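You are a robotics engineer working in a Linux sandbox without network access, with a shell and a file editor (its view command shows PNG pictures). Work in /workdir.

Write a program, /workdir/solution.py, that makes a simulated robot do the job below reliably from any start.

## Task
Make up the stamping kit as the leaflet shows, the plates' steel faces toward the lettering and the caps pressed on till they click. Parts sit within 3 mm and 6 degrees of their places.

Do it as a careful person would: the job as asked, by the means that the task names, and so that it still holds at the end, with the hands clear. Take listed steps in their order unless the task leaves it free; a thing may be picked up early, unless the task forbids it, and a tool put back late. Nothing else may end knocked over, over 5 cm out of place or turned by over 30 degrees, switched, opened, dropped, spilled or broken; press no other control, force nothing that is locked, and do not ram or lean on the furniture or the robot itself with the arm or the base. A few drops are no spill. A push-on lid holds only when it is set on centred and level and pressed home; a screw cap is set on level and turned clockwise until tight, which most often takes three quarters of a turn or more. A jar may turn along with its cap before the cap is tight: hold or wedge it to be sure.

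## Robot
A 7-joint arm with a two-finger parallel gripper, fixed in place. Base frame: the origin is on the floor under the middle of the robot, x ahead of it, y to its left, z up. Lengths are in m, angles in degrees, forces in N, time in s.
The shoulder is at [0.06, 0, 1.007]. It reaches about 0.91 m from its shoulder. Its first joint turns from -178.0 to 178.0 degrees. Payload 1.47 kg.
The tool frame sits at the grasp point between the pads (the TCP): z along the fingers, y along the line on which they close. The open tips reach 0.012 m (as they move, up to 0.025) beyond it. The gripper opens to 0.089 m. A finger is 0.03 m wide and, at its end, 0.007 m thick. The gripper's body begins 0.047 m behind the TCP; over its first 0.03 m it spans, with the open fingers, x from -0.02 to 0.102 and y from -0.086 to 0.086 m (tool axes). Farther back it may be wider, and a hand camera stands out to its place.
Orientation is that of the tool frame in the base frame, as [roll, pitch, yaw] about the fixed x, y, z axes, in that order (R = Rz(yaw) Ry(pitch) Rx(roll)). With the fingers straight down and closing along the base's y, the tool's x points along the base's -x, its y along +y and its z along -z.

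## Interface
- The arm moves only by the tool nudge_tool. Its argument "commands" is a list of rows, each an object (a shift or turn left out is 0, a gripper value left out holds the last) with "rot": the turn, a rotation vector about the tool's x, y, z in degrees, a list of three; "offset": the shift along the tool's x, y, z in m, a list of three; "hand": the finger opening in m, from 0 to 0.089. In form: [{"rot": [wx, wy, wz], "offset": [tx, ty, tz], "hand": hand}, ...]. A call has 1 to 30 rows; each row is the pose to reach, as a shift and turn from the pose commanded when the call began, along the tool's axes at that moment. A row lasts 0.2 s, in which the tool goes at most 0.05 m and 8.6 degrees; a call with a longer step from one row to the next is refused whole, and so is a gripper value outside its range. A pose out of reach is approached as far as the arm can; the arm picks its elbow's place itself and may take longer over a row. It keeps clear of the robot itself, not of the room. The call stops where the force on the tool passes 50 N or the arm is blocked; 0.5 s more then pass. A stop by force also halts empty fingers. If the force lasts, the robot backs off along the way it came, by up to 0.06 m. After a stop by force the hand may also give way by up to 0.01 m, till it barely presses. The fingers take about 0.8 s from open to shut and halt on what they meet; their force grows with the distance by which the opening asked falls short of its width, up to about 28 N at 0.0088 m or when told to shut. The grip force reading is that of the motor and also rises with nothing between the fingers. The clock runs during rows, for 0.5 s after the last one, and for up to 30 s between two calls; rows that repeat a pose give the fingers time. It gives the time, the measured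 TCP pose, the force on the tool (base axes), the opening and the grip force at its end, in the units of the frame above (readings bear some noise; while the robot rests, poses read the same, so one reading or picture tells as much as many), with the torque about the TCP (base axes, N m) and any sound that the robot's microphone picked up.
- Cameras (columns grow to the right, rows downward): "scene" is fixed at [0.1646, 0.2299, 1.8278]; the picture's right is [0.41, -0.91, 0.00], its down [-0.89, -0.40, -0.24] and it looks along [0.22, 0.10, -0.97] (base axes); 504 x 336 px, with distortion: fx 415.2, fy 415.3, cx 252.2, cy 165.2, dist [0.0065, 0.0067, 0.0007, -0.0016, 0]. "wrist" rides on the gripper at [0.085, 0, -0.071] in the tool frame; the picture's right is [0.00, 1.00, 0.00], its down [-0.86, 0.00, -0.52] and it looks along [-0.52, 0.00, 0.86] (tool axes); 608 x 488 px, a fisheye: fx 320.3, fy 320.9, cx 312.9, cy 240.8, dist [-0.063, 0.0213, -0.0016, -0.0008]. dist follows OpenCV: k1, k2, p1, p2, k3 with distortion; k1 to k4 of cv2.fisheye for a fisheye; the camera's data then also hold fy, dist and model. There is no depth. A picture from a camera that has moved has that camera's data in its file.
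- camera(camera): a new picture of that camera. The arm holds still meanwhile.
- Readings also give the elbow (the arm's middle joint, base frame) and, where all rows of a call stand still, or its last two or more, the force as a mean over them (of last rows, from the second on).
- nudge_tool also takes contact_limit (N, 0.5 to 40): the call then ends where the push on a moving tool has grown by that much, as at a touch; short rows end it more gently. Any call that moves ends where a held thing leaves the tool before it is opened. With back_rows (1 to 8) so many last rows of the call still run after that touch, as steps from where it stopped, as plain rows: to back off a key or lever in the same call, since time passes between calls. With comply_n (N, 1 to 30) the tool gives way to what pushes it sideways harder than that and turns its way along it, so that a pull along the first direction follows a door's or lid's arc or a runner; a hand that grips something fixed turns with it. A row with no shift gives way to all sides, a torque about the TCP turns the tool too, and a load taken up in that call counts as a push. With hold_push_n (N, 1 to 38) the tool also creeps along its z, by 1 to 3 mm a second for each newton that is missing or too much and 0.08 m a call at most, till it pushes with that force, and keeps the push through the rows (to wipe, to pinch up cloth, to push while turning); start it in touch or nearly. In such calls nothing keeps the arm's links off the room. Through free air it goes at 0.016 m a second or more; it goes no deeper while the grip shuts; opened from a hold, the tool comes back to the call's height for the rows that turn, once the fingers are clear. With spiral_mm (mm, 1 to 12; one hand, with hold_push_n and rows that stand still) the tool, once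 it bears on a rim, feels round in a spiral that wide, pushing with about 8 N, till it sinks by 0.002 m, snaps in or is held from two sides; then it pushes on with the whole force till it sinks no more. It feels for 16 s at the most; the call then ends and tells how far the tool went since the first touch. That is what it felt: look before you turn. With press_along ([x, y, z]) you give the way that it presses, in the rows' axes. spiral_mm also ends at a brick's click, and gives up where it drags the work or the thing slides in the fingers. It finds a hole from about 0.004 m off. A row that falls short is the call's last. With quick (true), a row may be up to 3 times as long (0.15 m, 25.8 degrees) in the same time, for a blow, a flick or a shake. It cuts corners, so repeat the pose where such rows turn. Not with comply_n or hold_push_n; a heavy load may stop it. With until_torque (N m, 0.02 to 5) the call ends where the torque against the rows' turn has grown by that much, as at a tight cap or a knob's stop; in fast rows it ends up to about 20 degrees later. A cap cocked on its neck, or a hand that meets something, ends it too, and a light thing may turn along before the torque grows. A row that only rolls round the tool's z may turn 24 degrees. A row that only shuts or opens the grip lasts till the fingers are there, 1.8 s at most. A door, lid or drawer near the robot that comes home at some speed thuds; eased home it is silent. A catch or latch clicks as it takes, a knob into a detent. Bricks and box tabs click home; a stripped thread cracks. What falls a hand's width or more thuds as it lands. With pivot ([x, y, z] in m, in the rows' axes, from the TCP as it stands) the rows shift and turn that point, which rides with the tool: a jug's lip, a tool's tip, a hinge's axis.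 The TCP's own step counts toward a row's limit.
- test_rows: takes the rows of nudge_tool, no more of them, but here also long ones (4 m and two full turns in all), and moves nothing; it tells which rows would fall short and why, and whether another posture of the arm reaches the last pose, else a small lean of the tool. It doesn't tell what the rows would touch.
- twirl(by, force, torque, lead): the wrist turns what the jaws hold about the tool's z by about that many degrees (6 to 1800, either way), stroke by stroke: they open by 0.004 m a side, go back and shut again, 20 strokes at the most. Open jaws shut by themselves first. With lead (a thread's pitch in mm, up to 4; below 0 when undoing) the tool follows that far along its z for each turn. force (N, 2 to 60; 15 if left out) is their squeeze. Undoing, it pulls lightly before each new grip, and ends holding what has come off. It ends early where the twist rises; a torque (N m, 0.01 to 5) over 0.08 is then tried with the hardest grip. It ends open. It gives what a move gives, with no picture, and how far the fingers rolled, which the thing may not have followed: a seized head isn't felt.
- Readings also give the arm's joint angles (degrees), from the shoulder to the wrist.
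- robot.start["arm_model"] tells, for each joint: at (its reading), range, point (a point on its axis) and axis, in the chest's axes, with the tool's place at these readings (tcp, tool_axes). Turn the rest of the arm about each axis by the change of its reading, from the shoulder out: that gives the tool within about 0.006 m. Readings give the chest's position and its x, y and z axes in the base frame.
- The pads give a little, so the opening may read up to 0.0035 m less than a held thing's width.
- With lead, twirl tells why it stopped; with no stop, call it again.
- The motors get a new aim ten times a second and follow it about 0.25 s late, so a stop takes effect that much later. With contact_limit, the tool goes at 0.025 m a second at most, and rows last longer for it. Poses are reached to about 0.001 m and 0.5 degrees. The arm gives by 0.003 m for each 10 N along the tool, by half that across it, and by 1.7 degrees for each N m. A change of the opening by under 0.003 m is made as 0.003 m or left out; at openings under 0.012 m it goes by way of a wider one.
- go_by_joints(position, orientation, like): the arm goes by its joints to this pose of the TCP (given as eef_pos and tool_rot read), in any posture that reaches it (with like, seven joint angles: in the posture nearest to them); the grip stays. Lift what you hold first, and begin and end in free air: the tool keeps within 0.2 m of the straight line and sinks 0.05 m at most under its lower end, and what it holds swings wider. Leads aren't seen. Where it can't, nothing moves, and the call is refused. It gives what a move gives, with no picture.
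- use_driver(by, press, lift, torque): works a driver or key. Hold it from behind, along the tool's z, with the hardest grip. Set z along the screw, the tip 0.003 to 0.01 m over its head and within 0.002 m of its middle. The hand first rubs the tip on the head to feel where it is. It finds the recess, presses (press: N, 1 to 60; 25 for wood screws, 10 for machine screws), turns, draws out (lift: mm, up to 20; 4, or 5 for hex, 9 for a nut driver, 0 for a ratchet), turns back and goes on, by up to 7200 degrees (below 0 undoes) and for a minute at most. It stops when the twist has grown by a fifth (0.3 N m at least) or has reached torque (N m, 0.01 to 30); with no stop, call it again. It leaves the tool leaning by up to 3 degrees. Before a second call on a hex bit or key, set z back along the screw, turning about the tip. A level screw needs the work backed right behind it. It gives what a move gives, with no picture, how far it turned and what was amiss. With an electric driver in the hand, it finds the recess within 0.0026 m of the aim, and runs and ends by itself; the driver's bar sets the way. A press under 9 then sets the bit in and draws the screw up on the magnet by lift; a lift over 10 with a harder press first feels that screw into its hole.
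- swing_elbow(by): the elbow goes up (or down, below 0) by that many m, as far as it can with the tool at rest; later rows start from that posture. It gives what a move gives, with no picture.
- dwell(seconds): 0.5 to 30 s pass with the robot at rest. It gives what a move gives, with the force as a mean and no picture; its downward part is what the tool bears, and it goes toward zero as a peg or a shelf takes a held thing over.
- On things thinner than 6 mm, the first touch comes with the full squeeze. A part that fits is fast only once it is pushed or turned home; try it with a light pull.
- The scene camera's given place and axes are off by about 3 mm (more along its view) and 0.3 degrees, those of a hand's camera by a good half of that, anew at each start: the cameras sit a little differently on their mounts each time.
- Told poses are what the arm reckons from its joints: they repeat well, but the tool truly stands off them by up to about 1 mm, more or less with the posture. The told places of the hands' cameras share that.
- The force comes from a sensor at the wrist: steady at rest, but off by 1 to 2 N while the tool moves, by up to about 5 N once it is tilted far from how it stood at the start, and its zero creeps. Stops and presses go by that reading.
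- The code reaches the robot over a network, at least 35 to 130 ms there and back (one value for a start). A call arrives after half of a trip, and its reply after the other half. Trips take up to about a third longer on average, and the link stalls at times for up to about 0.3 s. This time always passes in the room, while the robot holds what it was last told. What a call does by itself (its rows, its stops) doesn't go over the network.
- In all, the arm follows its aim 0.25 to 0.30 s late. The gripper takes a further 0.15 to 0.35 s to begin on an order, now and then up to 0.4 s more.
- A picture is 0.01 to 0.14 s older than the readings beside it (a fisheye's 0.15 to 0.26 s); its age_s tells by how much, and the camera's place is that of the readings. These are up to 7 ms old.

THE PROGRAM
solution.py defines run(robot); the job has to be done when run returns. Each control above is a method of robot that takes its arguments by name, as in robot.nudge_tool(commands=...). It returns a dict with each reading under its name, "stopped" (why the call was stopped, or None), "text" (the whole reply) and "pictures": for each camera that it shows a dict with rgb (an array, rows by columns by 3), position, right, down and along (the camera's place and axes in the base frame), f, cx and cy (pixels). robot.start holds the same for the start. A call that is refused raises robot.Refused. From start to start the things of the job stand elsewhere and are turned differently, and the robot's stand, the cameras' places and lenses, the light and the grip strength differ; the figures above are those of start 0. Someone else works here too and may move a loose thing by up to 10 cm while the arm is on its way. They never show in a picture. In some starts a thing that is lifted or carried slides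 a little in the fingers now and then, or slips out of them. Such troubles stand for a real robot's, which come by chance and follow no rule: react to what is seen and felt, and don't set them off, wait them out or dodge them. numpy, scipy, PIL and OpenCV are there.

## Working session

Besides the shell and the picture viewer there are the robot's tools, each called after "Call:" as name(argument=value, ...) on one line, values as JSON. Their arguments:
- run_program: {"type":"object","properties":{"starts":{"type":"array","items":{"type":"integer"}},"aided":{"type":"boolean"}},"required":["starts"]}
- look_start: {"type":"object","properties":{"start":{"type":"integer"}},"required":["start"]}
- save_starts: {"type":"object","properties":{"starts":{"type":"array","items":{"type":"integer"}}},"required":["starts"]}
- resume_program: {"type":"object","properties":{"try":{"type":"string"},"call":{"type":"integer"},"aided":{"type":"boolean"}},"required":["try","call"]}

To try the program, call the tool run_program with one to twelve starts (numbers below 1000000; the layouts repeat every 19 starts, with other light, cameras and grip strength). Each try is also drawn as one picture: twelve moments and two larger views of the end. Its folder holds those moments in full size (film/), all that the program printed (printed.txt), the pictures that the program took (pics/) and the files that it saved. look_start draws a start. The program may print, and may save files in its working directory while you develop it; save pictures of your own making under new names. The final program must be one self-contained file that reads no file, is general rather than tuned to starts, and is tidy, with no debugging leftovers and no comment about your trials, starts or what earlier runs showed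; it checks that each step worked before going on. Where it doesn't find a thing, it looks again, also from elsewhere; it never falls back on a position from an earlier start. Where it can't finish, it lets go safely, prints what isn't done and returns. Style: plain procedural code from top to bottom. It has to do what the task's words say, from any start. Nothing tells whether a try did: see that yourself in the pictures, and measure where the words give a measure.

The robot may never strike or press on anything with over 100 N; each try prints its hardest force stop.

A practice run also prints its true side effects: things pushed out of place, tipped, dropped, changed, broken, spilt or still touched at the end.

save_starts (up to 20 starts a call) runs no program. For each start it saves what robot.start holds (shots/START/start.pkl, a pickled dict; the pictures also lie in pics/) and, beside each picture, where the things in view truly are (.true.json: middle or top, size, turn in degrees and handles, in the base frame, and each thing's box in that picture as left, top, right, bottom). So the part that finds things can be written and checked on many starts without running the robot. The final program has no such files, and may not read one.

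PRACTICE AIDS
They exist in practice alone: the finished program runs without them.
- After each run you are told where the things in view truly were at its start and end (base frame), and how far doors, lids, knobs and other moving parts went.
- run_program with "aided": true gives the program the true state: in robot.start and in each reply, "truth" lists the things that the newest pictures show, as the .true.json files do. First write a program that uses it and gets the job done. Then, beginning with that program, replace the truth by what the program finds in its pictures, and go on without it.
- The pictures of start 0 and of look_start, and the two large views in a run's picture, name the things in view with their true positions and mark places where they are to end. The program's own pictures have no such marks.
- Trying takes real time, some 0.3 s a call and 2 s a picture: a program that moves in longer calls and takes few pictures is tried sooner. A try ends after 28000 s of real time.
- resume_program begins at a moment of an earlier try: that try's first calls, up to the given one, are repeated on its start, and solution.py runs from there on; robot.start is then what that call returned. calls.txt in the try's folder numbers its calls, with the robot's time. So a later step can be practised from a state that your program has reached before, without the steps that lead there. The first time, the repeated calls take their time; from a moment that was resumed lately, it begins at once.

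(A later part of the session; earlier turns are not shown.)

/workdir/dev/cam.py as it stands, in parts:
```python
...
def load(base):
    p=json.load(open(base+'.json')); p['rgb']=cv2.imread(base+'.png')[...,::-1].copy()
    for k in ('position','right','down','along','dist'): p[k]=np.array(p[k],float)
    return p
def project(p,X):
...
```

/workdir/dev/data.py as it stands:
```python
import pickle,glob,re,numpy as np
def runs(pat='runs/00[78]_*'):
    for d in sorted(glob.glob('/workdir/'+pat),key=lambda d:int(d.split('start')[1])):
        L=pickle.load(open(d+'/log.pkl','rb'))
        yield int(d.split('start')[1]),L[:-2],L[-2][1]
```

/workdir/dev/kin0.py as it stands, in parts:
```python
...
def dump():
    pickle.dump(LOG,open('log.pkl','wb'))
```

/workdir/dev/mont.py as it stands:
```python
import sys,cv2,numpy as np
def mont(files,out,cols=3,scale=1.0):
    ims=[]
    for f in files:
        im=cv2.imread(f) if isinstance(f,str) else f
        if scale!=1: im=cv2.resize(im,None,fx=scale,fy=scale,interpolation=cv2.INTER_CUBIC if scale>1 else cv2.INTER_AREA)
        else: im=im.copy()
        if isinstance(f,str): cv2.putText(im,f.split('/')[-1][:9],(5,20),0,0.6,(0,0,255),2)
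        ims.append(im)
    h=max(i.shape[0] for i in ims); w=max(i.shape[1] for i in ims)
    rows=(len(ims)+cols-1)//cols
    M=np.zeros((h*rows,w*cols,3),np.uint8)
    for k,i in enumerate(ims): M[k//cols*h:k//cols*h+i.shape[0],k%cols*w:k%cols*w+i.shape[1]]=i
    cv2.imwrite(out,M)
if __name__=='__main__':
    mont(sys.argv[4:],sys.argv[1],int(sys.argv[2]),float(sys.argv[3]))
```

```bash
cd /workdir; cat > dev/fing0.py <<'E'
import sys; sys.path.insert(0,'/workdir/dev')
from data import *
from cam import *
import mont
ims=[]
for s,L,T in runs():
    if s not in (19,22,30): continue
    r=L[1][1]; p=r['pictures']['wrist']; t,R=r['tcp']
    A=np.array([p['right'],p['down'],p['along']])
    print(s,R.T@(p['position']-t),(A@R).round(4).tolist(),r['gap'])
    M=np.percentile([r['pictures']['wrist']['rgb'] for _,r in L],60,axis=0)
    M=(255*(M/255)**.55).astype(np.uint8)
    for x0,sg in ((110,-1),(390,1)):
        im=cv2.resize(M[275:430,x0:x0+120,::-1],None,fx=5,fy=5,interpolation=cv2.INTER_CUBIC)
        g=.0444
        C=np.array([[x,sg*y,z] for x in (-.015,.015) for y in (g,g+.007) for z in (-.028,.012)])
        U=(project(p,C@R.T+t)-[x0,275]+.5)*5
        for i in range(8):
            for j in (1,2,4):
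                if i^j>i: cv2.line(im,tuple(U[i].astype(int)),tuple(U[i^j].astype(int)),(0,0,255),1)
        ims.append(im)
mont.mont([ims[0],ims[2],ims[4],ims[1],ims[3],ims[5]],'/tmp/a.png',3)
E
python3 dev/fing0.py
```

```text
19 [ 0.08443355 -0.0001848  -0.07057168] [[-0.0014, 1.0, 0.0008], [-0.8561, -0.0007, -0.5167], [-0.5167, -0.0014, 0.8562]] 0.0889
22 [ 0.08477754 -0.00021236 -0.07002309] [[0.0007, 1.0, -0.0006], [-0.8559, 0.0002, -0.517], [-0.5171, 0.001, 0.8559]] 0.0887
30 [ 0.08462514  0.00011577 -0.07010644] [[0.0, 1.0, -0.0001], [-0.8562, 0.0001, -0.5168], [-0.5168, 0.0001, 0.8562]] 0.0888
```

View /tmp/a.png

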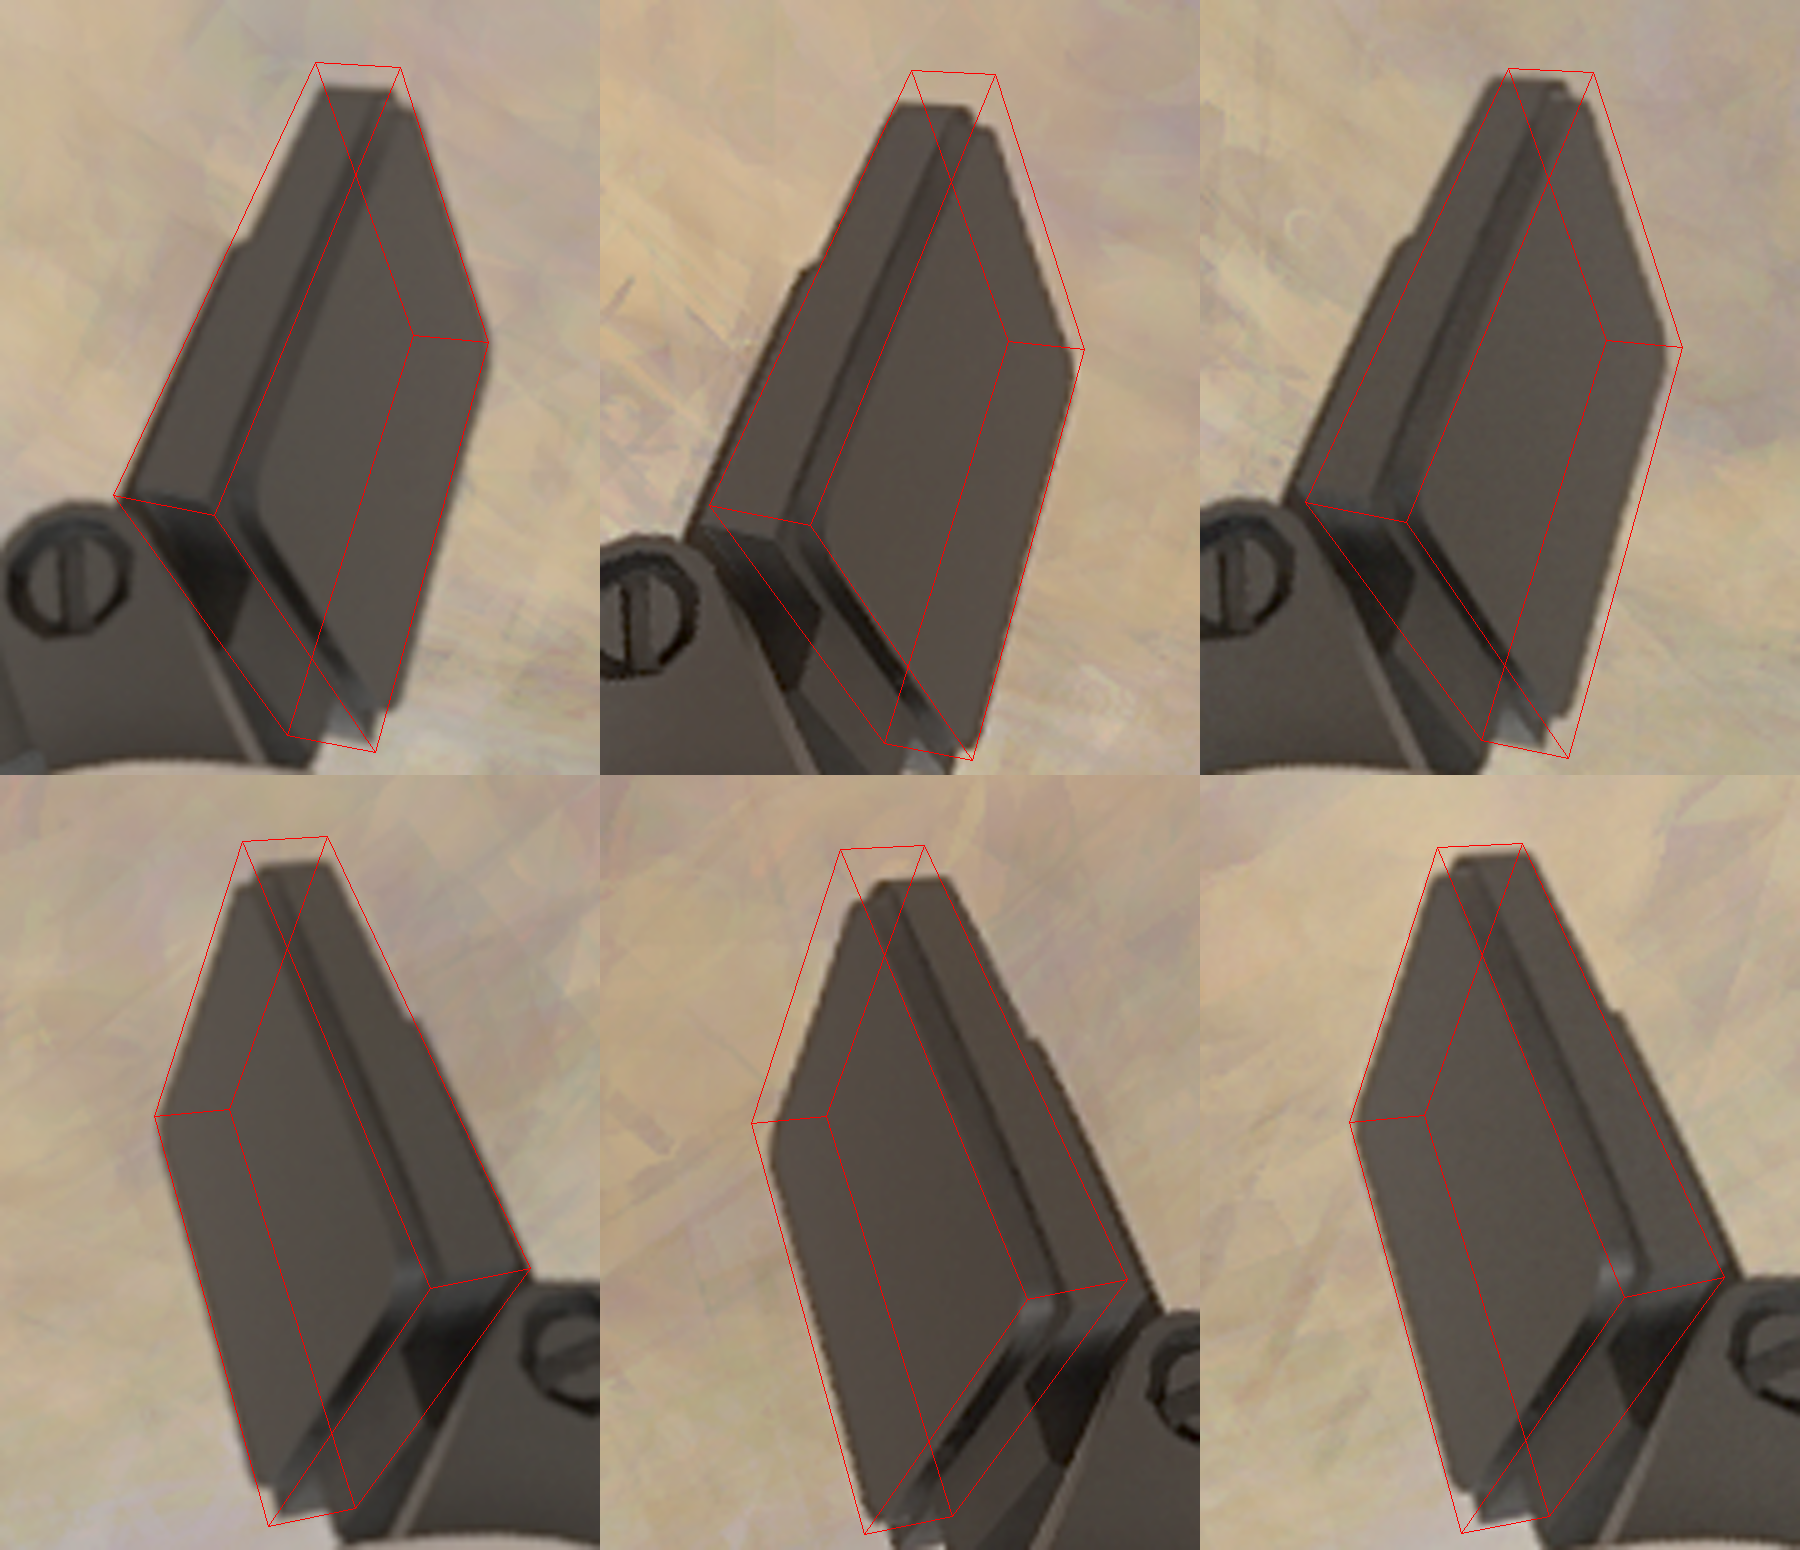

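```bash
cd /workdir; cat > dev/fing1.py <<'E'
import sys; sys.path.insert(0,'/workdir/dev')
from data import *
import cv2
from scipy.spatial.transform import Rotation as Rot
from scipy.optimize import least_squares
np.set_printoptions(suppress=True,linewidth=200,precision=2)
CP=np.array([.085,0,-.07]); CA=np.array([[0,1,0],[-.8562,0,-.5167],[-.5167,0,.8562]])
def proj(p,X,m):
    d=(X-CP-m)@CA.T
    x,y,z=d.T; k=p['dist']; r=np.hypot(x,y)+1e-12; t=np.arctan2(r,z); t2=t*t
    s=t*(1+t2*(k[0]+t2*(k[1]+t2*(k[2]+t2*k[3]))))/r
    return np.stack([p['cx']+p['f']*x*s,p['cy']+p['fy']*y*s],-1)
def edges(G):
    g=.0444; zt,xf,zp,yo,yb=G*1e-3
    E=[((.011,g,zt),(-.011,g,zt),(0,-1,1)),((xf,g,.007),(xf,g,-.022),(-1,-1,0)),((.0145,g+.0033,zp),(.0145,g+.0057,zp),(0,0,1)),((.016,g+yo,.008),(.016,g+yo,-.002),(0,1,0)),((.008,g+yb,-.006),(.008,g+yb,-.02),(0,1,0))]
    P=[];T=[];N=[]
    for sg in (1,-1):
        for a,b,n in E:
            a=np.array(a)*[1,sg,1]; b=np.array(b)*[1,sg,1]
            P.append(np.linspace(a,b,10)); T.append(np.tile((b-a)/np.linalg.norm(b-a),(10,1))); N.append(np.tile(np.array(n)*[1,sg,1],(10,1)))
    return np.vstack(P),np.vstack(T),np.vstack(N)
def search(p,G,m,reach):
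    P,T,N=edges(G); u=proj(p,P,m); t=proj(p,P+1e-4*T,m)-u; n0=proj(p,P+1e-4*N,m)-u
    t/=np.linalg.norm(t,axis=1,keepdims=True); n=np.c_[t[:,1],-t[:,0]]; n*=np.sign((n*n0).sum(1))[:,None]
    s=np.arange(-reach-1,reach+1.01,.5)
    g=(u[:,None]+s[None,:,None]*n[:,None]).astype(np.float32)
    prof=cv2.remap(p['g'],g[...,0],g[...,1],cv2.INTER_LINEAR)
    G=prof[:,4:]-prof[:,:-4]; s=s[2:-2]
    k=np.clip(G.argmax(1),1,len(s)-2); i=np.arange(len(k)); a,b,c=G[i,k-1],G[i,k],G[i,k+1]
    off=s[k]+.5*np.clip(.5*(a-c)/np.minimum(a-2*b+c,-1e-6),-1,1)
    return u+off[:,None]*n,n,np.clip((b-4)/15,0,1)
V=[];names=[]
for s,L,T in runs():
    p=dict(L[0][1]['pictures']['wrist']); p['g']=cv2.GaussianBlur(np.mean([r['pictures']['wrist']['rgb'] for _,r in L[:4]],0).astype(np.float32).mean(2),(0,0),.6); V.append(p); names.append(s)
for s in range(19):
    p=pickle.load(open(f'/workdir/shots/{s}/start.pkl','rb'))['pictures']['wrist']; p['g']=cv2.GaussianBlur(p['rgb'].astype(np.float32).mean(2),(0,0),.6); V.append(p); names.append(s)
G=np.array([10.5,-15,11.5,6.3,12.5]); M=np.zeros((len(V),3))
for reach in (12,8,5,3,2,2):
    E=[search(p,G,m,reach) for p,m in zip(V,M)]
    def res(x):
        P=edges(x[:5])[0]; M=x[5:].reshape(-1,3)
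        return np.concatenate([w*((proj(p,P,m*1e-3)-q)*n).sum(1) for p,m,(q,n,w) in zip(V,M,E)]+[M.mean(0)*30*(reach>0)])
    x=least_squares(res,np.r_[G,M.ravel()*1e3],loss='soft_l1',f_scale=reach/8,max_nfev=15).x; G=x[:5]; M=x[5:].reshape(-1,3)*1e-3
    r=res(x)[:-3].reshape(len(V),-1); print(reach,G,np.median(abs(r)))
for s,m,rr in zip(names,M,r): print(s,(m@CA.T)*1000,'%.2f'%np.median(abs(rr)),end=' ; ')
print('\nsd',(M@CA.T).std(0)*1000)
print(np.median(r,0).reshape(10,10))
pickle.dump(dict(zip(names,M)),open('/tmp/mount.pkl','wb'))
E
python3 dev/fing1.py
```

```text
12 [ 10.98 -13.59  12.41   7.51  14.46] 0.15195285403245487
8 [ 10.97 -13.6   12.48   7.52  14.47] 0.1386886345124424
5 [ 10.95 -13.59  12.47   7.51  14.46] 0.13211840922355333
3 [ 10.94 -13.59  12.47   7.51  14.46] 0.12540594127715948
2 [ 10.94 -13.59  12.46   7.51  14.46] 0.12178258426805022
2 [ 10.94 -13.59  12.46   7.51  14.46] 0.12332561688872828
19 [-0.69 -1.23 -2.76] 0.09 ; 20 [ 1.71  1.09 -1.51] 0.13 ; 21 [1.23 0.16 1.61] 0.16 ; 22 [-0.43 -1.83  1.35] 0.10 ; 23 [ 0.59 -0.83  1.5 ] 0.10 ; 24 [1.59 1.51 0.56] 0.10 ; 25 [-0.97  0.77 -3.48] 0.08 ; 28 [ 0.78 -0.11 -1.88] 0.09 ; 29 [0.6  1.17 3.06] 0.08 ; 30 [ 0.49 -0.14 -0.16] 0.10 ; 31 [-2.09 -0.19 -0.83] 0.16 ; 32 [-0.3  -0.29  3.11] 0.05 ; 34 [ 0.63 -1.68  1.38] 0.18 ; 37 [ 0.51 -0.03 -1.96] 0.11 ; 0 [ 1.58 -0.62 -0.75] 0.10 ; 1 [1.45 0.36 1.73] 0.24 ; 2 [ 0.98  0.08 -3.41] 0.22 ; 3 [-0.25  0.54  4.36] 0.07 ; 4 [ 3.19 -0.08 -1.51] 0.12 ; 5 [-0.51  0.82 -0.33] 0.14 ; 6 [-0.04 -0.45  2.84] 0.10 ; 7 [1.02 1.42 0.61] 0.18 ; 8 [-0.49  1.16 -0.95] 0.08 ; 9 [1.16 0.87 2.99] 0.12 ; 10 [ 0.6  -1.23  1.48] 0.21 ; 11 [-0.41 -0.88 -0.16] 0.12 ; 12 [-0.02  0.42 -1.32] 0.11 ; 13 [-1.7   0.25 -1.58] 0.13 ; 14 [ 0.85 -0.77  0.21] 0.16 ; 15 [-1.57 -0.34  2.95] 0.15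 ; 16 [ 1.24  0.16 -0.79] 0.14 ; 17 [-1.02  0.5  -2.01] 0.19 ; 18 [-2.29 -0.55 -4.3 ] 0.17 ; 
sd [1.19 0.85 2.14]
[[-0.03 -0.02 -0.05  0.02 -0.02 -0.02  0.01 -0.01  0.02  0.04]
 [ 0.01 -0.    0.02  0.03  0.01  0.04  0.03  0.07  0.05  0.01]
 [ 0.09  0.05  0.05  0.02 -0.03 -0.06 -0.06 -0.08 -0.09 -0.1 ]
 [ 0.02  0.07  0.08  0.06  0.04  0.01  0.   -0.    0.02 -0.01]
 [ 0.13  0.15  0.04  0.05 -0.04 -0.01 -0.06 -0.1  -0.14 -0.09]
 [-0.05 -0.01 -0.04 -0.   -0.05  0.    0.05  0.02  0.04  0.14]
 [ 0.03  0.04  0.02 -0.01 -0.03 -0.04 -0.08 -0.07 -0.09 -0.16]
 [ 0.05  0.04  0.09  0.03  0.03 -0.01  0.01  0.03  0.03  0.01]
 [-0.05 -0.06 -0.03 -0.04 -0.01 -0.02 -0.01 -0.03  0.01  0.  ]
 [ 0.02  0.05  0.01  0.05  0.02  0.02  0.01  0.02  0.01  0.01]]
```

```bash
cd /workdir && ls -la . dev runs | head -80 && cat solution.py
```

```text
.:
total 40
drwxr-xr-x  7 agent agent 4096 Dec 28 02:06 .
drwxr-xr-x 22 root  root  4096 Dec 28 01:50 ..
drwxr-xr-x  2 agent agent 4096 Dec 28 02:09 dev
drwxr-xr-x  2 agent agent 4096 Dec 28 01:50 pics
drwxr-xr-x 22 agent agent 4096 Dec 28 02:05 runs
drwxr-xr-x 21 agent agent 4096 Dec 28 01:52 shots
-rw-r--r--  1 agent agent 6028 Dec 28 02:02 solution.py
drwxr-xr-x  3 agent agent 4096 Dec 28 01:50 start0

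dev:
total 44
drwxr-xr-x 2 agent agent 4096 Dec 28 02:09 .
drwxr-xr-x 7 agent agent 4096 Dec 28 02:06 ..
-rw-r--r-- 1 agent agent 3955 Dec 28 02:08 calib0.py
-rw-r--r-- 1 agent agent 1648 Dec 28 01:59 cam.py
-rw-r--r-- 1 agent agent  254 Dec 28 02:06 data.py
-rw-r--r-- 1 agent agent 1582 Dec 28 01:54 explib.py
-rw-r--r-- 1 agent agent  990 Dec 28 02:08 fing0.py
-rw-r--r-- 1 agent agent 2936 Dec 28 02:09 fing1.py
-rw-r--r-- 1 agent agent 3278 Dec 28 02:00 kin0.py
-rw-r--r-- 1 agent agent  772 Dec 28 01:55 mont.py
-rw-r--r-- 1 agent agent  770 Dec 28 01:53 tab.py

runs:
total 88
drwxr-xr-x 22 agent agent 4096 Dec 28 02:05 .
drwxr-xr-x  7 agent agent 4096 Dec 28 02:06 ..
drwxr-xr-x  3 agent agent 4096 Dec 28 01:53 002_start14
drwxr-xr-x  4 agent agent 4096 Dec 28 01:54 003_start14
drwxr-xr-x  4 agent agent 4096 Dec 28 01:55 004_start14
drwxr-xr-x  4 agent agent 4096 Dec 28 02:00 005_start0
drwxr-xr-x  4 agent agent 4096 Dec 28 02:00 005_start7
drwxr-xr-x  4 agent agent 4096 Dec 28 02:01 006_start7
drwxr-xr-x  4 agent agent 4096 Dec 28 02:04 007_start19
drwxr-xr-x  4 agent agent 4096 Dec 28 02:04 007_start20
drwxr-xr-x  4 agent agent 4096 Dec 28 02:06 008_start21
drwxr-xr-x  4 agent agent 4096 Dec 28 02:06 008_start22
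drwxr-xr-x  4 agent agent 4096 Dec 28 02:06 008_start23
drwxr-xr-x  4 agent agent 4096 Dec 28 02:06 008_start24
drwxr-xr-x  4 agent agent 4096 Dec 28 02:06 008_start25
drwxr-xr-x  4 agent agent 4096 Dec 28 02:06 008_start28
drwxr-xr-x  4 agent agent 4096 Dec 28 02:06 008_start29
drwxr-xr-x  4 agent agent 4096 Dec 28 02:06 008_start30
drwxr-xr-x  4 agent agent 4096 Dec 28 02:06 008_start31
drwxr-xr-x  4 agent agent 4096 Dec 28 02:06 008_start32
drwxr-xr-x  4 agent agent 4096 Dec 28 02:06 008_start34
drwxr-xr-x  4 agent agent 4096 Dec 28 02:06 008_start37
import pickle, math, time
import numpy as np, cv2
from scipy.spatial.transform import Rotation as Rot
S={}
LOG=[]
def note(r):
    S['r']=r; S['p']=np.array(r['eef_pos'],float); S['R']=Rot.from_euler('xyz',r['tool_rot'],degrees=True).as_matrix(); S['q']=np.array(r['joint angles'],float)
    return r
def setup(st):
    m=st['arm_model']; C=np.array(st['chest axes']).T; o=np.array(st['chest position'])
    S['arm']=dict(at=np.array(m['at']),lim=np.array(m['range']),pt=np.array(m['point'])@C.T+o,ax=np.array(m['axis'])@C.T,tcp=C@m['tcp']+o,R=C@np.array(m['tool_axes']).T)
    S['arm']['ax']/=np.linalg.norm(S['arm']['ax'],axis=1,keepdims=True)
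def fk(q):
    A=S['arm']; q=np.atleast_2d(q); n=len(q)
    R=np.tile(np.eye(3),(n,1,1)); t=np.zeros((n,3)); P=np.zeros((n,7,3)); X=np.zeros((n,7,3))
    for j in range(7):
        P[:,j]=R@A['pt'][j]+t; X[:,j]=R@A['ax'][j]
        R=R@Rot.from_rotvec(np.radians(q[:,j]-A['at'][j])[:,None]*A['ax'][j]).as_matrix()
        t=P[:,j]-R@A['pt'][j]
    return R@A['tcp']+t,R@A['R'],P,X
def ik(p,R):
    A=S['arm']; p=np.atleast_2d(p); R=R.reshape(-1,3,3); n=len(p)
    d=p-0.27*R[:,:,2]-A['pt'][0]; az=np.degrees(np.arctan2(d[:,1],d[:,0]))
    h=np.degrees(np.arctan2(R[:,0,1],-R[:,1,1]))
    q=np.tile([0,0,0,100,0,80,0.],(n,1)); q[:,0]=az; q[:,6]=(az-h+180)%360-180
    for it in range(40):
        t,Rt,P,X=fk(q)
        e=np.hstack([p-t,0.3*Rot.from_matrix(R@Rt.transpose(0,2,1)).as_rotvec()])
        J=np.concatenate([np.cross(X,t[:,None]-P),0.3*X],2).transpose(0,2,1)
        J=np.concatenate([J,np.tile([[[0,0,0.05,0,0,0,0]]],(n,1,1))],1); e=np.hstack([e,-0.05*np.radians(q[:,2:3])])
        dq=np.linalg.solve(J.transpose(0,2,1)@J+1e-4*np.eye(7),(J.transpose(0,2,1)@e[...,None]))[...,0]
        dq=np.degrees(dq); q=q+dq/np.maximum(1,np.abs(dq).max(1,keepdims=True)/20)
    return q,np.linalg.norm(e[:,:6],axis=1)
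def frame(h,t=0):
    return Rot.from_euler('yz',[-t,h],degrees=True).as_matrix()@np.diag([1.,-1,-1])
def rows_to(p,R,step=0.04,turn=7.5,hand=None):
    d=S['R'].T@(np.array(p)-S['p']); w=Rot.from_matrix(S['R'].T@R).as_rotvec(degrees=True)
    n=max(1,int(math.ceil(max(np.linalg.norm(d)/step,np.linalg.norm(w)/turn))))
    rows=[{'offset':list(d*k/n),'rot':list(w*k/n)} for k in range(1,n+1)]
    if hand is not None:
        for r in rows: r['hand']=hand
    return rows
def move(p,R,step=0.04,turn=7.5,hand=None,**kw):
    for _ in range(5):
        rows=rows_to(p,R,step,turn,hand)
        r=note(S['robot'].nudge_tool(commands=rows[:30],**kw))
        if len(rows)<=30 or r['stopped']: break
    return r
def goto(p,R):
    q,e=ik(np.array(p),R); t0=S['r']['time_s']
    try:
        r=note(S['robot'].go_by_joints(position=list(p),orientation=list(Rot.from_matrix(R).as_euler('xyz',degrees=True)),like=list(q[0])))
        pass
    except S['robot'].Refused as ex:
        print('refused',np.round(p,3),np.round(q[0]),ex)
def snap(name='wrist',tag=''):
    r=S['robot'].camera(camera=name); r['tcp']=(S['p'].copy(),S['R'].copy()); r['q']=S['q'].copy(); r['gap']=S['r']['finger_gap']
    LOG.append((tag,r)); return r
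def dump():
    pickle.dump(LOG,open('log.pkl','wb'))
TR={}
def keep(r):
    for t in r.get('truth',[]):
        k=[k for k in TR if k[0]==t['name'] and np.linalg.norm(np.array(k[1])-t['centre'])<0.01]
        if not k: TR[(t['name'],tuple(t['centre']))]=t
def along(P,Rs):
    k=0
    while k<len(P):
        rows=[]
        while k<len(P) and len(rows)<30:
            w=Rot.from_matrix(S['R'].T@Rs[k]).as_rotvec(degrees=True)
            if np.linalg.norm(w)>165: break
            rows.append({'offset':list(S['R'].T@(P[k]-S['p'])),'rot':list(w)}); k+=1
        r=note(S['robot'].nudge_tool(commands=rows))
        if r['stopped']: print('STOP',r['stopped']); return
def travel(p,R):
    p=np.array(p)
    q,e=ik(np.array([S['p'],p]),np.array([S['R'],R]))
    if abs(q[0,6]-S['q'][6])>180: q[0,6]+=360*np.sign(S['q'][6]-q[0,6])
    s=np.linspace(0,1,200)[:,None]
    P,Rs,_,_=fk(q[0]+(q[1]-q[0])*s); P=S['p']+(p-S['p'])*s
    d=np.maximum(np.linalg.norm(np.diff(P,axis=0),axis=1)/0.04,np.degrees(Rot.from_matrix(Rs[1:]@Rs[:-1].transpose(0,2,1)).magnitude())/7)
    c=np.r_[0,np.cumsum(d)]; n=int(np.ceil(c[-1])); idx=np.minimum(np.searchsorted(c,np.arange(1,n+1)*c[-1]/n-1e-9),199)
    t0=S['r']['time_s']
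    along(P[idx],Rs[idx])
    DR.append((np.round(q[1]),S['q'],np.round(1000*(S['p']-p),1),n,round(S['r']['time_s']-t0,1)))
DR=[]
def view(c,h,elev,dist,tag):
    R=frame(h,elev-59); cam=np.array(c)-dist*(R@np.array([-.5165,0,.8563])); p=cam-R@np.array([.085,0,-.07])
    q,e=ik(p,R)
    if e[0]>0.001 or abs(q[0,6])>160 or q[0,3]>172: return
    if np.linalg.norm((p-S['p'])[:2])>0.3 and S['p'][2]<0.9: move(S['p']+[0,0,0.04],S['R'])
    travel(p,R); keep(snap(tag=tag))
def run(robot):
    S['robot']=robot; note(robot.start); setup(robot.start); keep(robot.start)
    move([S['p'][0],S['p'][1],1.12],S['R'])
    cad=[t for t in TR.values() if t['name']=='stamping caddy'][0]; c=np.array(cad['centre'])
    pl=[t for t in TR.values() if t['name']=='red backed plate'][0]; fwd=pl['yaw']+90
    az=np.degrees(np.arctan2(c[1],c[0]-0.06))
    for a in (15,az+28,az,az-28):
        p=np.array([0.06+0.42*np.cos(np.radians(a)),0.42*np.sin(np.radians(a)),1.10])
        goto(p,frame(a,40)); keep(snap(tag='survey'))
    c[2]=0.77
    travel(c+[0,0,0.3],frame(az-90))
    for h,el in ((az-140,59),(az-70,75),(az+70,75),(az+140,59)):
        view(c,h,el,0.27,'caddy')
    for h,el in ((fwd+135,60),(fwd+90,65),(fwd-90,65)):
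        view(np.array(pl['centre'])-0.015*np.array([np.cos(np.radians(fwd)),np.sin(np.radians(fwd)),0]),h,el,0.21,'rack')
    sg=-1
    for key in ('polish','barrel','head','cap'):
        for t in [t for t in TR.values() if t['name'].endswith(key)]:
            for h in (sg*135,-sg*110) if (key!='cap' or t['tilt']>5) else (sg*100,):
                view(t['centre'],fwd+h,50,0.2,t['name']+'@'+str(t['centre']))
            sg=-sg
    LOG.append(('truth',list(TR.values()))); LOG.append(('drift',DR))
    dump()
```

```bash
cd /workdir && cat dev/cam.py dev/data.py dev/fing1.py dev/calib0.py dev/mont.py
```

```text
import json,cv2,numpy as np
def load(base):
    p=json.load(open(base+'.json')); p['rgb']=cv2.imread(base+'.png')[...,::-1].copy()
    for k in ('position','right','down','along','dist'): p[k]=np.array(p[k],float)
    return p
def project(p,X):
    X=np.asarray(X,float); d=X-p['position']
    x=d@p['right']; y=d@p['down']; z=d@p['along']; k=p['dist']
    if p['model']=='fisheye':
        r=np.hypot(x,y)+1e-12; t=np.arctan2(r,z); t2=t*t
        s=t*(1+t2*(k[0]+t2*(k[1]+t2*(k[2]+t2*k[3]))))/r
        return np.stack([p['cx']+p['f']*x*s,p['cy']+p['fy']*y*s],-1)
    x=x/z;y=y/z;r2=x*x+y*y; s=1+r2*(k[0]+r2*(k[1]+r2*k[4]))
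    return np.stack([p['cx']+p['f']*(x*s+2*k[2]*x*y+k[3]*(r2+2*x*x)),p['cy']+p['fy']*(y*s+k[2]*(r2+2*y*y)+2*k[3]*x*y)],-1)
def ray(p,uv):
    uv=np.asarray(uv,float).reshape(-1,1,2); K=np.array([[p['f'],0,p['cx']],[0,p['fy'],p['cy']],[0,0,1]])
    n=(cv2.fisheye.undistortPoints(uv,K,p['dist']) if p['model']=='fisheye' else cv2.undistortPoints(uv,K,p['dist']))[:,0]
    d=n[:,:1]*p['right']+n[:,1:]*p['down']+p['along']
    return d/np.linalg.norm(d,axis=1,keepdims=True)
def onz(p,uv,z):
    d=ray(p,uv); return p['position']+d*((z-p['position'][2])/d[:,2:])
def ortho(p,c,u,v,w,h,res):
    a=(np.arange(int(w/res))+.5)*res-w/2; b=h/2-(np.arange(int(h/res))+.5)*res
    X=np.array(c)+a[None,:,None]*np.array(u)+b[:,None,None]*np.array(v)
    m=project(p,X).astype(np.float32)
    return cv2.remap(p['rgb'],m[...,0],m[...,1],cv2.INTER_CUBIC)
def tri(obs):
    A=np.zeros((3,3)); b=np.zeros(3)
    for p,uv in obs:
        d=ray(p,uv)[0]; M=np.eye(3)-np.outer(d,d); A+=M; b+=M@p['position']
    return np.linalg.solve(A,b)
import pickle,glob,re,numpy as np
def runs(pat='runs/00[78]_*'):
    for d in sorted(glob.glob('/workdir/'+pat),key=lambda d:int(d.split('start')[1])):
        L=pickle.load(open(d+'/log.pkl','rb'))
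        yield int(d.split('start')[1]),L[:-2],L[-2][1]
import sys; sys.path.insert(0,'/workdir/dev')
from data import *
import cv2
from scipy.spatial.transform import Rotation as Rot
from scipy.optimize import least_squares
np.set_printoptions(suppress=True,linewidth=200,precision=2)
CP=np.array([.085,0,-.07]); CA=np.array([[0,1,0],[-.8562,0,-.5167],[-.5167,0,.8562]])
def proj(p,X,m):
    d=(X-CP-m)@CA.T
    x,y,z=d.T; k=p['dist']; r=np.hypot(x,y)+1e-12; t=np.arctan2(r,z); t2=t*t
    s=t*(1+t2*(k[0]+t2*(k[1]+t2*(k[2]+t2*k[3]))))/r
    return np.stack([p['cx']+p['f']*x*s,p['cy']+p['fy']*y*s],-1)
def edges(G):
    g=.0444; zt,xf,zp,yo,yb=G*1e-3
    E=[((.011,g,zt),(-.011,g,zt),(0,-1,1)),((xf,g,.007),(xf,g,-.022),(-1,-1,0)),((.0145,g+.0033,zp),(.0145,g+.0057,zp),(0,0,1)),((.016,g+yo,.008),(.016,g+yo,-.002),(0,1,0)),((.008,g+yb,-.006),(.008,g+yb,-.02),(0,1,0))]
    P=[];T=[];N=[]
    for sg in (1,-1):
        for a,b,n in E:
            a=np.array(a)*[1,sg,1]; b=np.array(b)*[1,sg,1]
            P.append(np.linspace(a,b,10)); T.append(np.tile((b-a)/np.linalg.norm(b-a),(10,1))); N.append(np.tile(np.array(n)*[1,sg,1],(10,1)))
    return np.vstack(P),np.vstack(T),np.vstack(N)
def search(p,G,m,reach):
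    P,T,N=edges(G); u=proj(p,P,m); t=proj(p,P+1e-4*T,m)-u; n0=proj(p,P+1e-4*N,m)-u
    t/=np.linalg.norm(t,axis=1,keepdims=True); n=np.c_[t[:,1],-t[:,0]]; n*=np.sign((n*n0).sum(1))[:,None]
    s=np.arange(-reach-1,reach+1.01,.5)
    g=(u[:,None]+s[None,:,None]*n[:,None]).astype(np.float32)
    prof=cv2.remap(p['g'],g[...,0],g[...,1],cv2.INTER_LINEAR)
    G=prof[:,4:]-prof[:,:-4]; s=s[2:-2]
    k=np.clip(G.argmax(1),1,len(s)-2); i=np.arange(len(k)); a,b,c=G[i,k-1],G[i,k],G[i,k+1]
    off=s[k]+.5*np.clip(.5*(a-c)/np.minimum(a-2*b+c,-1e-6),-1,1)
    return u+off[:,None]*n,n,np.clip((b-4)/15,0,1)
V=[];names=[]
for s,L,T in runs():
    p=dict(L[0][1]['pictures']['wrist']); p['g']=cv2.GaussianBlur(np.mean([r['pictures']['wrist']['rgb'] for _,r in L[:4]],0).astype(np.float32).mean(2),(0,0),.6); V.append(p); names.append(s)
for s in range(19):
    p=pickle.load(open(f'/workdir/shots/{s}/start.pkl','rb'))['pictures']['wrist']; p['g']=cv2.GaussianBlur(p['rgb'].astype(np.float32).mean(2),(0,0),.6); V.append(p); names.append(s)
G=np.array([10.5,-15,11.5,6.3,12.5]); M=np.zeros((len(V),3))
for reach in (12,8,5,3,2,2):
    E=[search(p,G,m,reach) for p,m in zip(V,M)]
    def res(x):
        P=edges(x[:5])[0]; M=x[5:].reshape(-1,3)
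        return np.concatenate([w*((proj(p,P,m*1e-3)-q)*n).sum(1) for p,m,(q,n,w) in zip(V,M,E)]+[M.mean(0)*30*(reach>0)])
    x=least_squares(res,np.r_[G,M.ravel()*1e3],loss='soft_l1',f_scale=reach/8,max_nfev=15).x; G=x[:5]; M=x[5:].reshape(-1,3)*1e-3
    r=res(x)[:-3].reshape(len(V),-1); print(reach,G,np.median(abs(r)))
for s,m,rr in zip(names,M,r): print(s,(m@CA.T)*1000,'%.2f'%np.median(abs(rr)),end=' ; ')
print('\nsd',(M@CA.T).std(0)*1000)
print(np.median(r,0).reshape(10,10))
pickle.dump(dict(zip(names,M)),open('/tmp/mount.pkl','wb'))
import sys; sys.path.insert(0,'/workdir/dev')
from data import *
import cv2
from scipy.spatial.transform import Rotation as Rot
from scipy.optimize import least_squares
np.set_printoptions(suppress=True,linewidth=200,precision=2)
def proj(p,X,m):
    A=np.array([p['right'],p['down'],p['along']])
    d=(X-p['position'])@A.T-m[:3]; d=d@Rot.from_rotvec(m[3:]).as_matrix()
    x,y,z=d.T; k=p['dist']; r=np.hypot(x,y)+1e-12; t=np.arctan2(r,z); t2=t*t
    s=t*(1+t2*(k[0]+t2*(k[1]+t2*(k[2]+t2*k[3]))))/r
    return np.stack([p['cx']+p['f']*x*s,p['cy']+p['fy']*y*s],-1)
def model():
    P=[];N=[];I=[]
    a=np.arange(24)*2*np.pi/24; c=np.stack([np.cos(a),np.sin(a)],1); k=0
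    for x,y,r in [(.024,.042,.0184),(.074,.042,.0184),(.124,.042,.0184),(.0045,-.042,.0148),(.0455,-.042,.0148),(.0865,-.042,.0148),(.1275,-.042,.0148)]:
        P.append([x,y]+r*c); N.append(c); I.append(np.full(24,k)); k+=1
    for x,y,l,w in [(-.075,.06,.064,.0025),(-.075,.028,.064,.0025),(-.075,-.004,.064,.0025),(-.09,-.047,.0415,.0018),(0,0,.152,.08)]:
        for s in (1,-1):
            t=np.linspace(-.9,.9,16); P.append(np.stack([x+l*t,0*t+y+s*w],1)); N.append(np.tile([0,s],(16,1))); I.append(np.full(16,k))
            t=np.linspace(-.9,.9,10) if w>.01 else np.zeros(3); P.append(np.stack([0*t+x+s*l,y+t*w],1)); N.append(np.tile([s,0],(len(t),1))); I.append(np.full(len(t),k))
        k+=1
    z=lambda A:np.c_[np.vstack(A),np.zeros(len(np.vstack(A)))]
    return z(P),z(N),np.concatenate(I)
MP,MN,MI=model()
def place(th,P): return P@Rot.from_euler('z',th[3]).as_matrix().T+th[:3]
def search(p,th,m,reach):
    X=place(th,MP); u=proj(p,X,m); T=np.cross([0,0,1],MN); t=proj(p,place(th,MP+1e-4*T),m)-u; n0=proj(p,place(th,MP+1e-4*MN),m)-u
    t/=np.linalg.norm(t,axis=1,keepdims=True); n=np.c_[t[:,1],-t[:,0]]; n*=np.sign((n*n0).sum(1))[:,None]
    s=np.arange(-reach-1,reach+1.01,.5); prof=0
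    for o in (-1,0,1):
        g=(u[:,None]+s[None,:,None]*n[:,None]+o*t[:,None]).astype(np.float32)
        prof=prof+cv2.remap(p['g'],g[...,0],g[...,1],cv2.INTER_LINEAR)/3
    G=prof[:,4:]-prof[:,:-4]; s=s[2:-2]
    k=np.clip(G.argmax(1),1,len(s)-2); i=np.arange(len(k)); a,b,c=G[i,k-1],G[i,k],G[i,k+1]
    off=s[k]+.5*np.clip(.5*(a-c)/np.minimum(a-2*b+c,-1e-6),-1,1)
    w=np.clip((b-4)/15,0,1)*((u[:,1]<400)&(u[:,1]>5)&(np.hypot(u[:,0]-313,u[:,1]-241)<300))
    w*=~((u[:,1]>280)&(abs(u[:,0]-313)>100))
    w*=(MI<11)
    return u+off[:,None]*n,n,w
allres=[]
for s,L,T in runs():
    c=[t for t in T if t['name']=='stamping caddy'][0]
    V=[r['pictures']['wrist'] for tag,r in L if tag in('caddy',)]
    for p in V: p['g']=cv2.GaussianBlur(p['rgb'].astype(np.float32).mean(2),(0,0),.6)
    x=np.r_[c['centre'][:2],.77,np.radians(c['yaw']),np.zeros(6)]
    for reach in (6,4,3,2,2):
        E=[search(p,x[:4],x[4:],reach) for p in V]
        def res(x): return np.concatenate([w*((proj(p,place(x[:4],MP),x[4:])-q)*n).sum(1) for p,(q,n,w) in zip(V,E)]+[x[4:7]/.003*.3,x[7:]/.003*.3])
        x=least_squares(res,x,loss='cauchy',f_scale=reach/4,x_scale=[.001]*3+[.01]+[.001]*3+[.003]*3).x
    # per-view residual
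    out=[]
    for p,(q,n,w) in zip(V,E):
        f=lambda d:w*((proj(p,place(x[:4]+d,MP),x[4:])-q)*n).sum(1)
        d=least_squares(f,np.zeros(4),loss='cauchy',f_scale=.5,x_scale=[.001]*3+[.01]).x; out.append(np.round(d[:3]*1000,1))
        X=place(x[:4]+d,MP); k=((proj(p,place(x[:4]+d,MP+1e-3*MN),x[4:])-proj(p,X,x[4:]))*n).sum(1)
        allres.append((-((proj(p,X,x[4:])-q)*n).sum(1)/k,w))
    print(s,'dpos',(x[:3]-[*c['centre'][:2],.77])*1000,'dyaw %.2f'%(np.degrees(x[3])-c['yaw']),'mount',x[4:7]*1000,np.degrees(x[7:]),'|',*out)
R=np.array([a for a,w in allres]); W=np.array([w for a,w in allres])
for k in range(11):
    m=MI==k; A=np.tile(np.c_[MN[m,:2],np.ones(m.sum())] if k<7 else np.c_[MN[m,:2],abs(MN[m,:2])],(len(R),1)); w=W[:,m].ravel()
    print(k,least_squares(lambda d:w*(A@d-R[:,m].ravel()),np.zeros(A.shape[1]),loss='cauchy',f_scale=.3).x)
import sys,cv2,numpy as np
def mont(files,out,cols=3,scale=1.0):
    ims=[]
    for f in files:
        im=cv2.imread(f) if isinstance(f,str) else f
        if scale!=1: im=cv2.resize(im,None,fx=scale,fy=scale,interpolation=cv2.INTER_CUBIC if scale>1 else cv2.INTER_AREA)
        else: im=im.copy()
        if isinstance(f,str): cv2.putText(im,f.split('/')[-1][:9],(5,20),0,0.6,(0,0,255),2)
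        ims.append(im)
    h=max(i.shape[0] for i in ims); w=max(i.shape[1] for i in ims)
    rows=(len(ims)+cols-1)//cols
    M=np.zeros((h*rows,w*cols,3),np.uint8)
    for k,i in enumerate(ims): M[k//cols*h:k//cols*h+i.shape[0],k%cols*w:k%cols*w+i.shape[1]]=i
    cv2.imwrite(out,M)
if __name__=='__main__':
    mont(sys.argv[4:],sys.argv[1],int(sys.argv[2]),float(sys.argv[3]))
```

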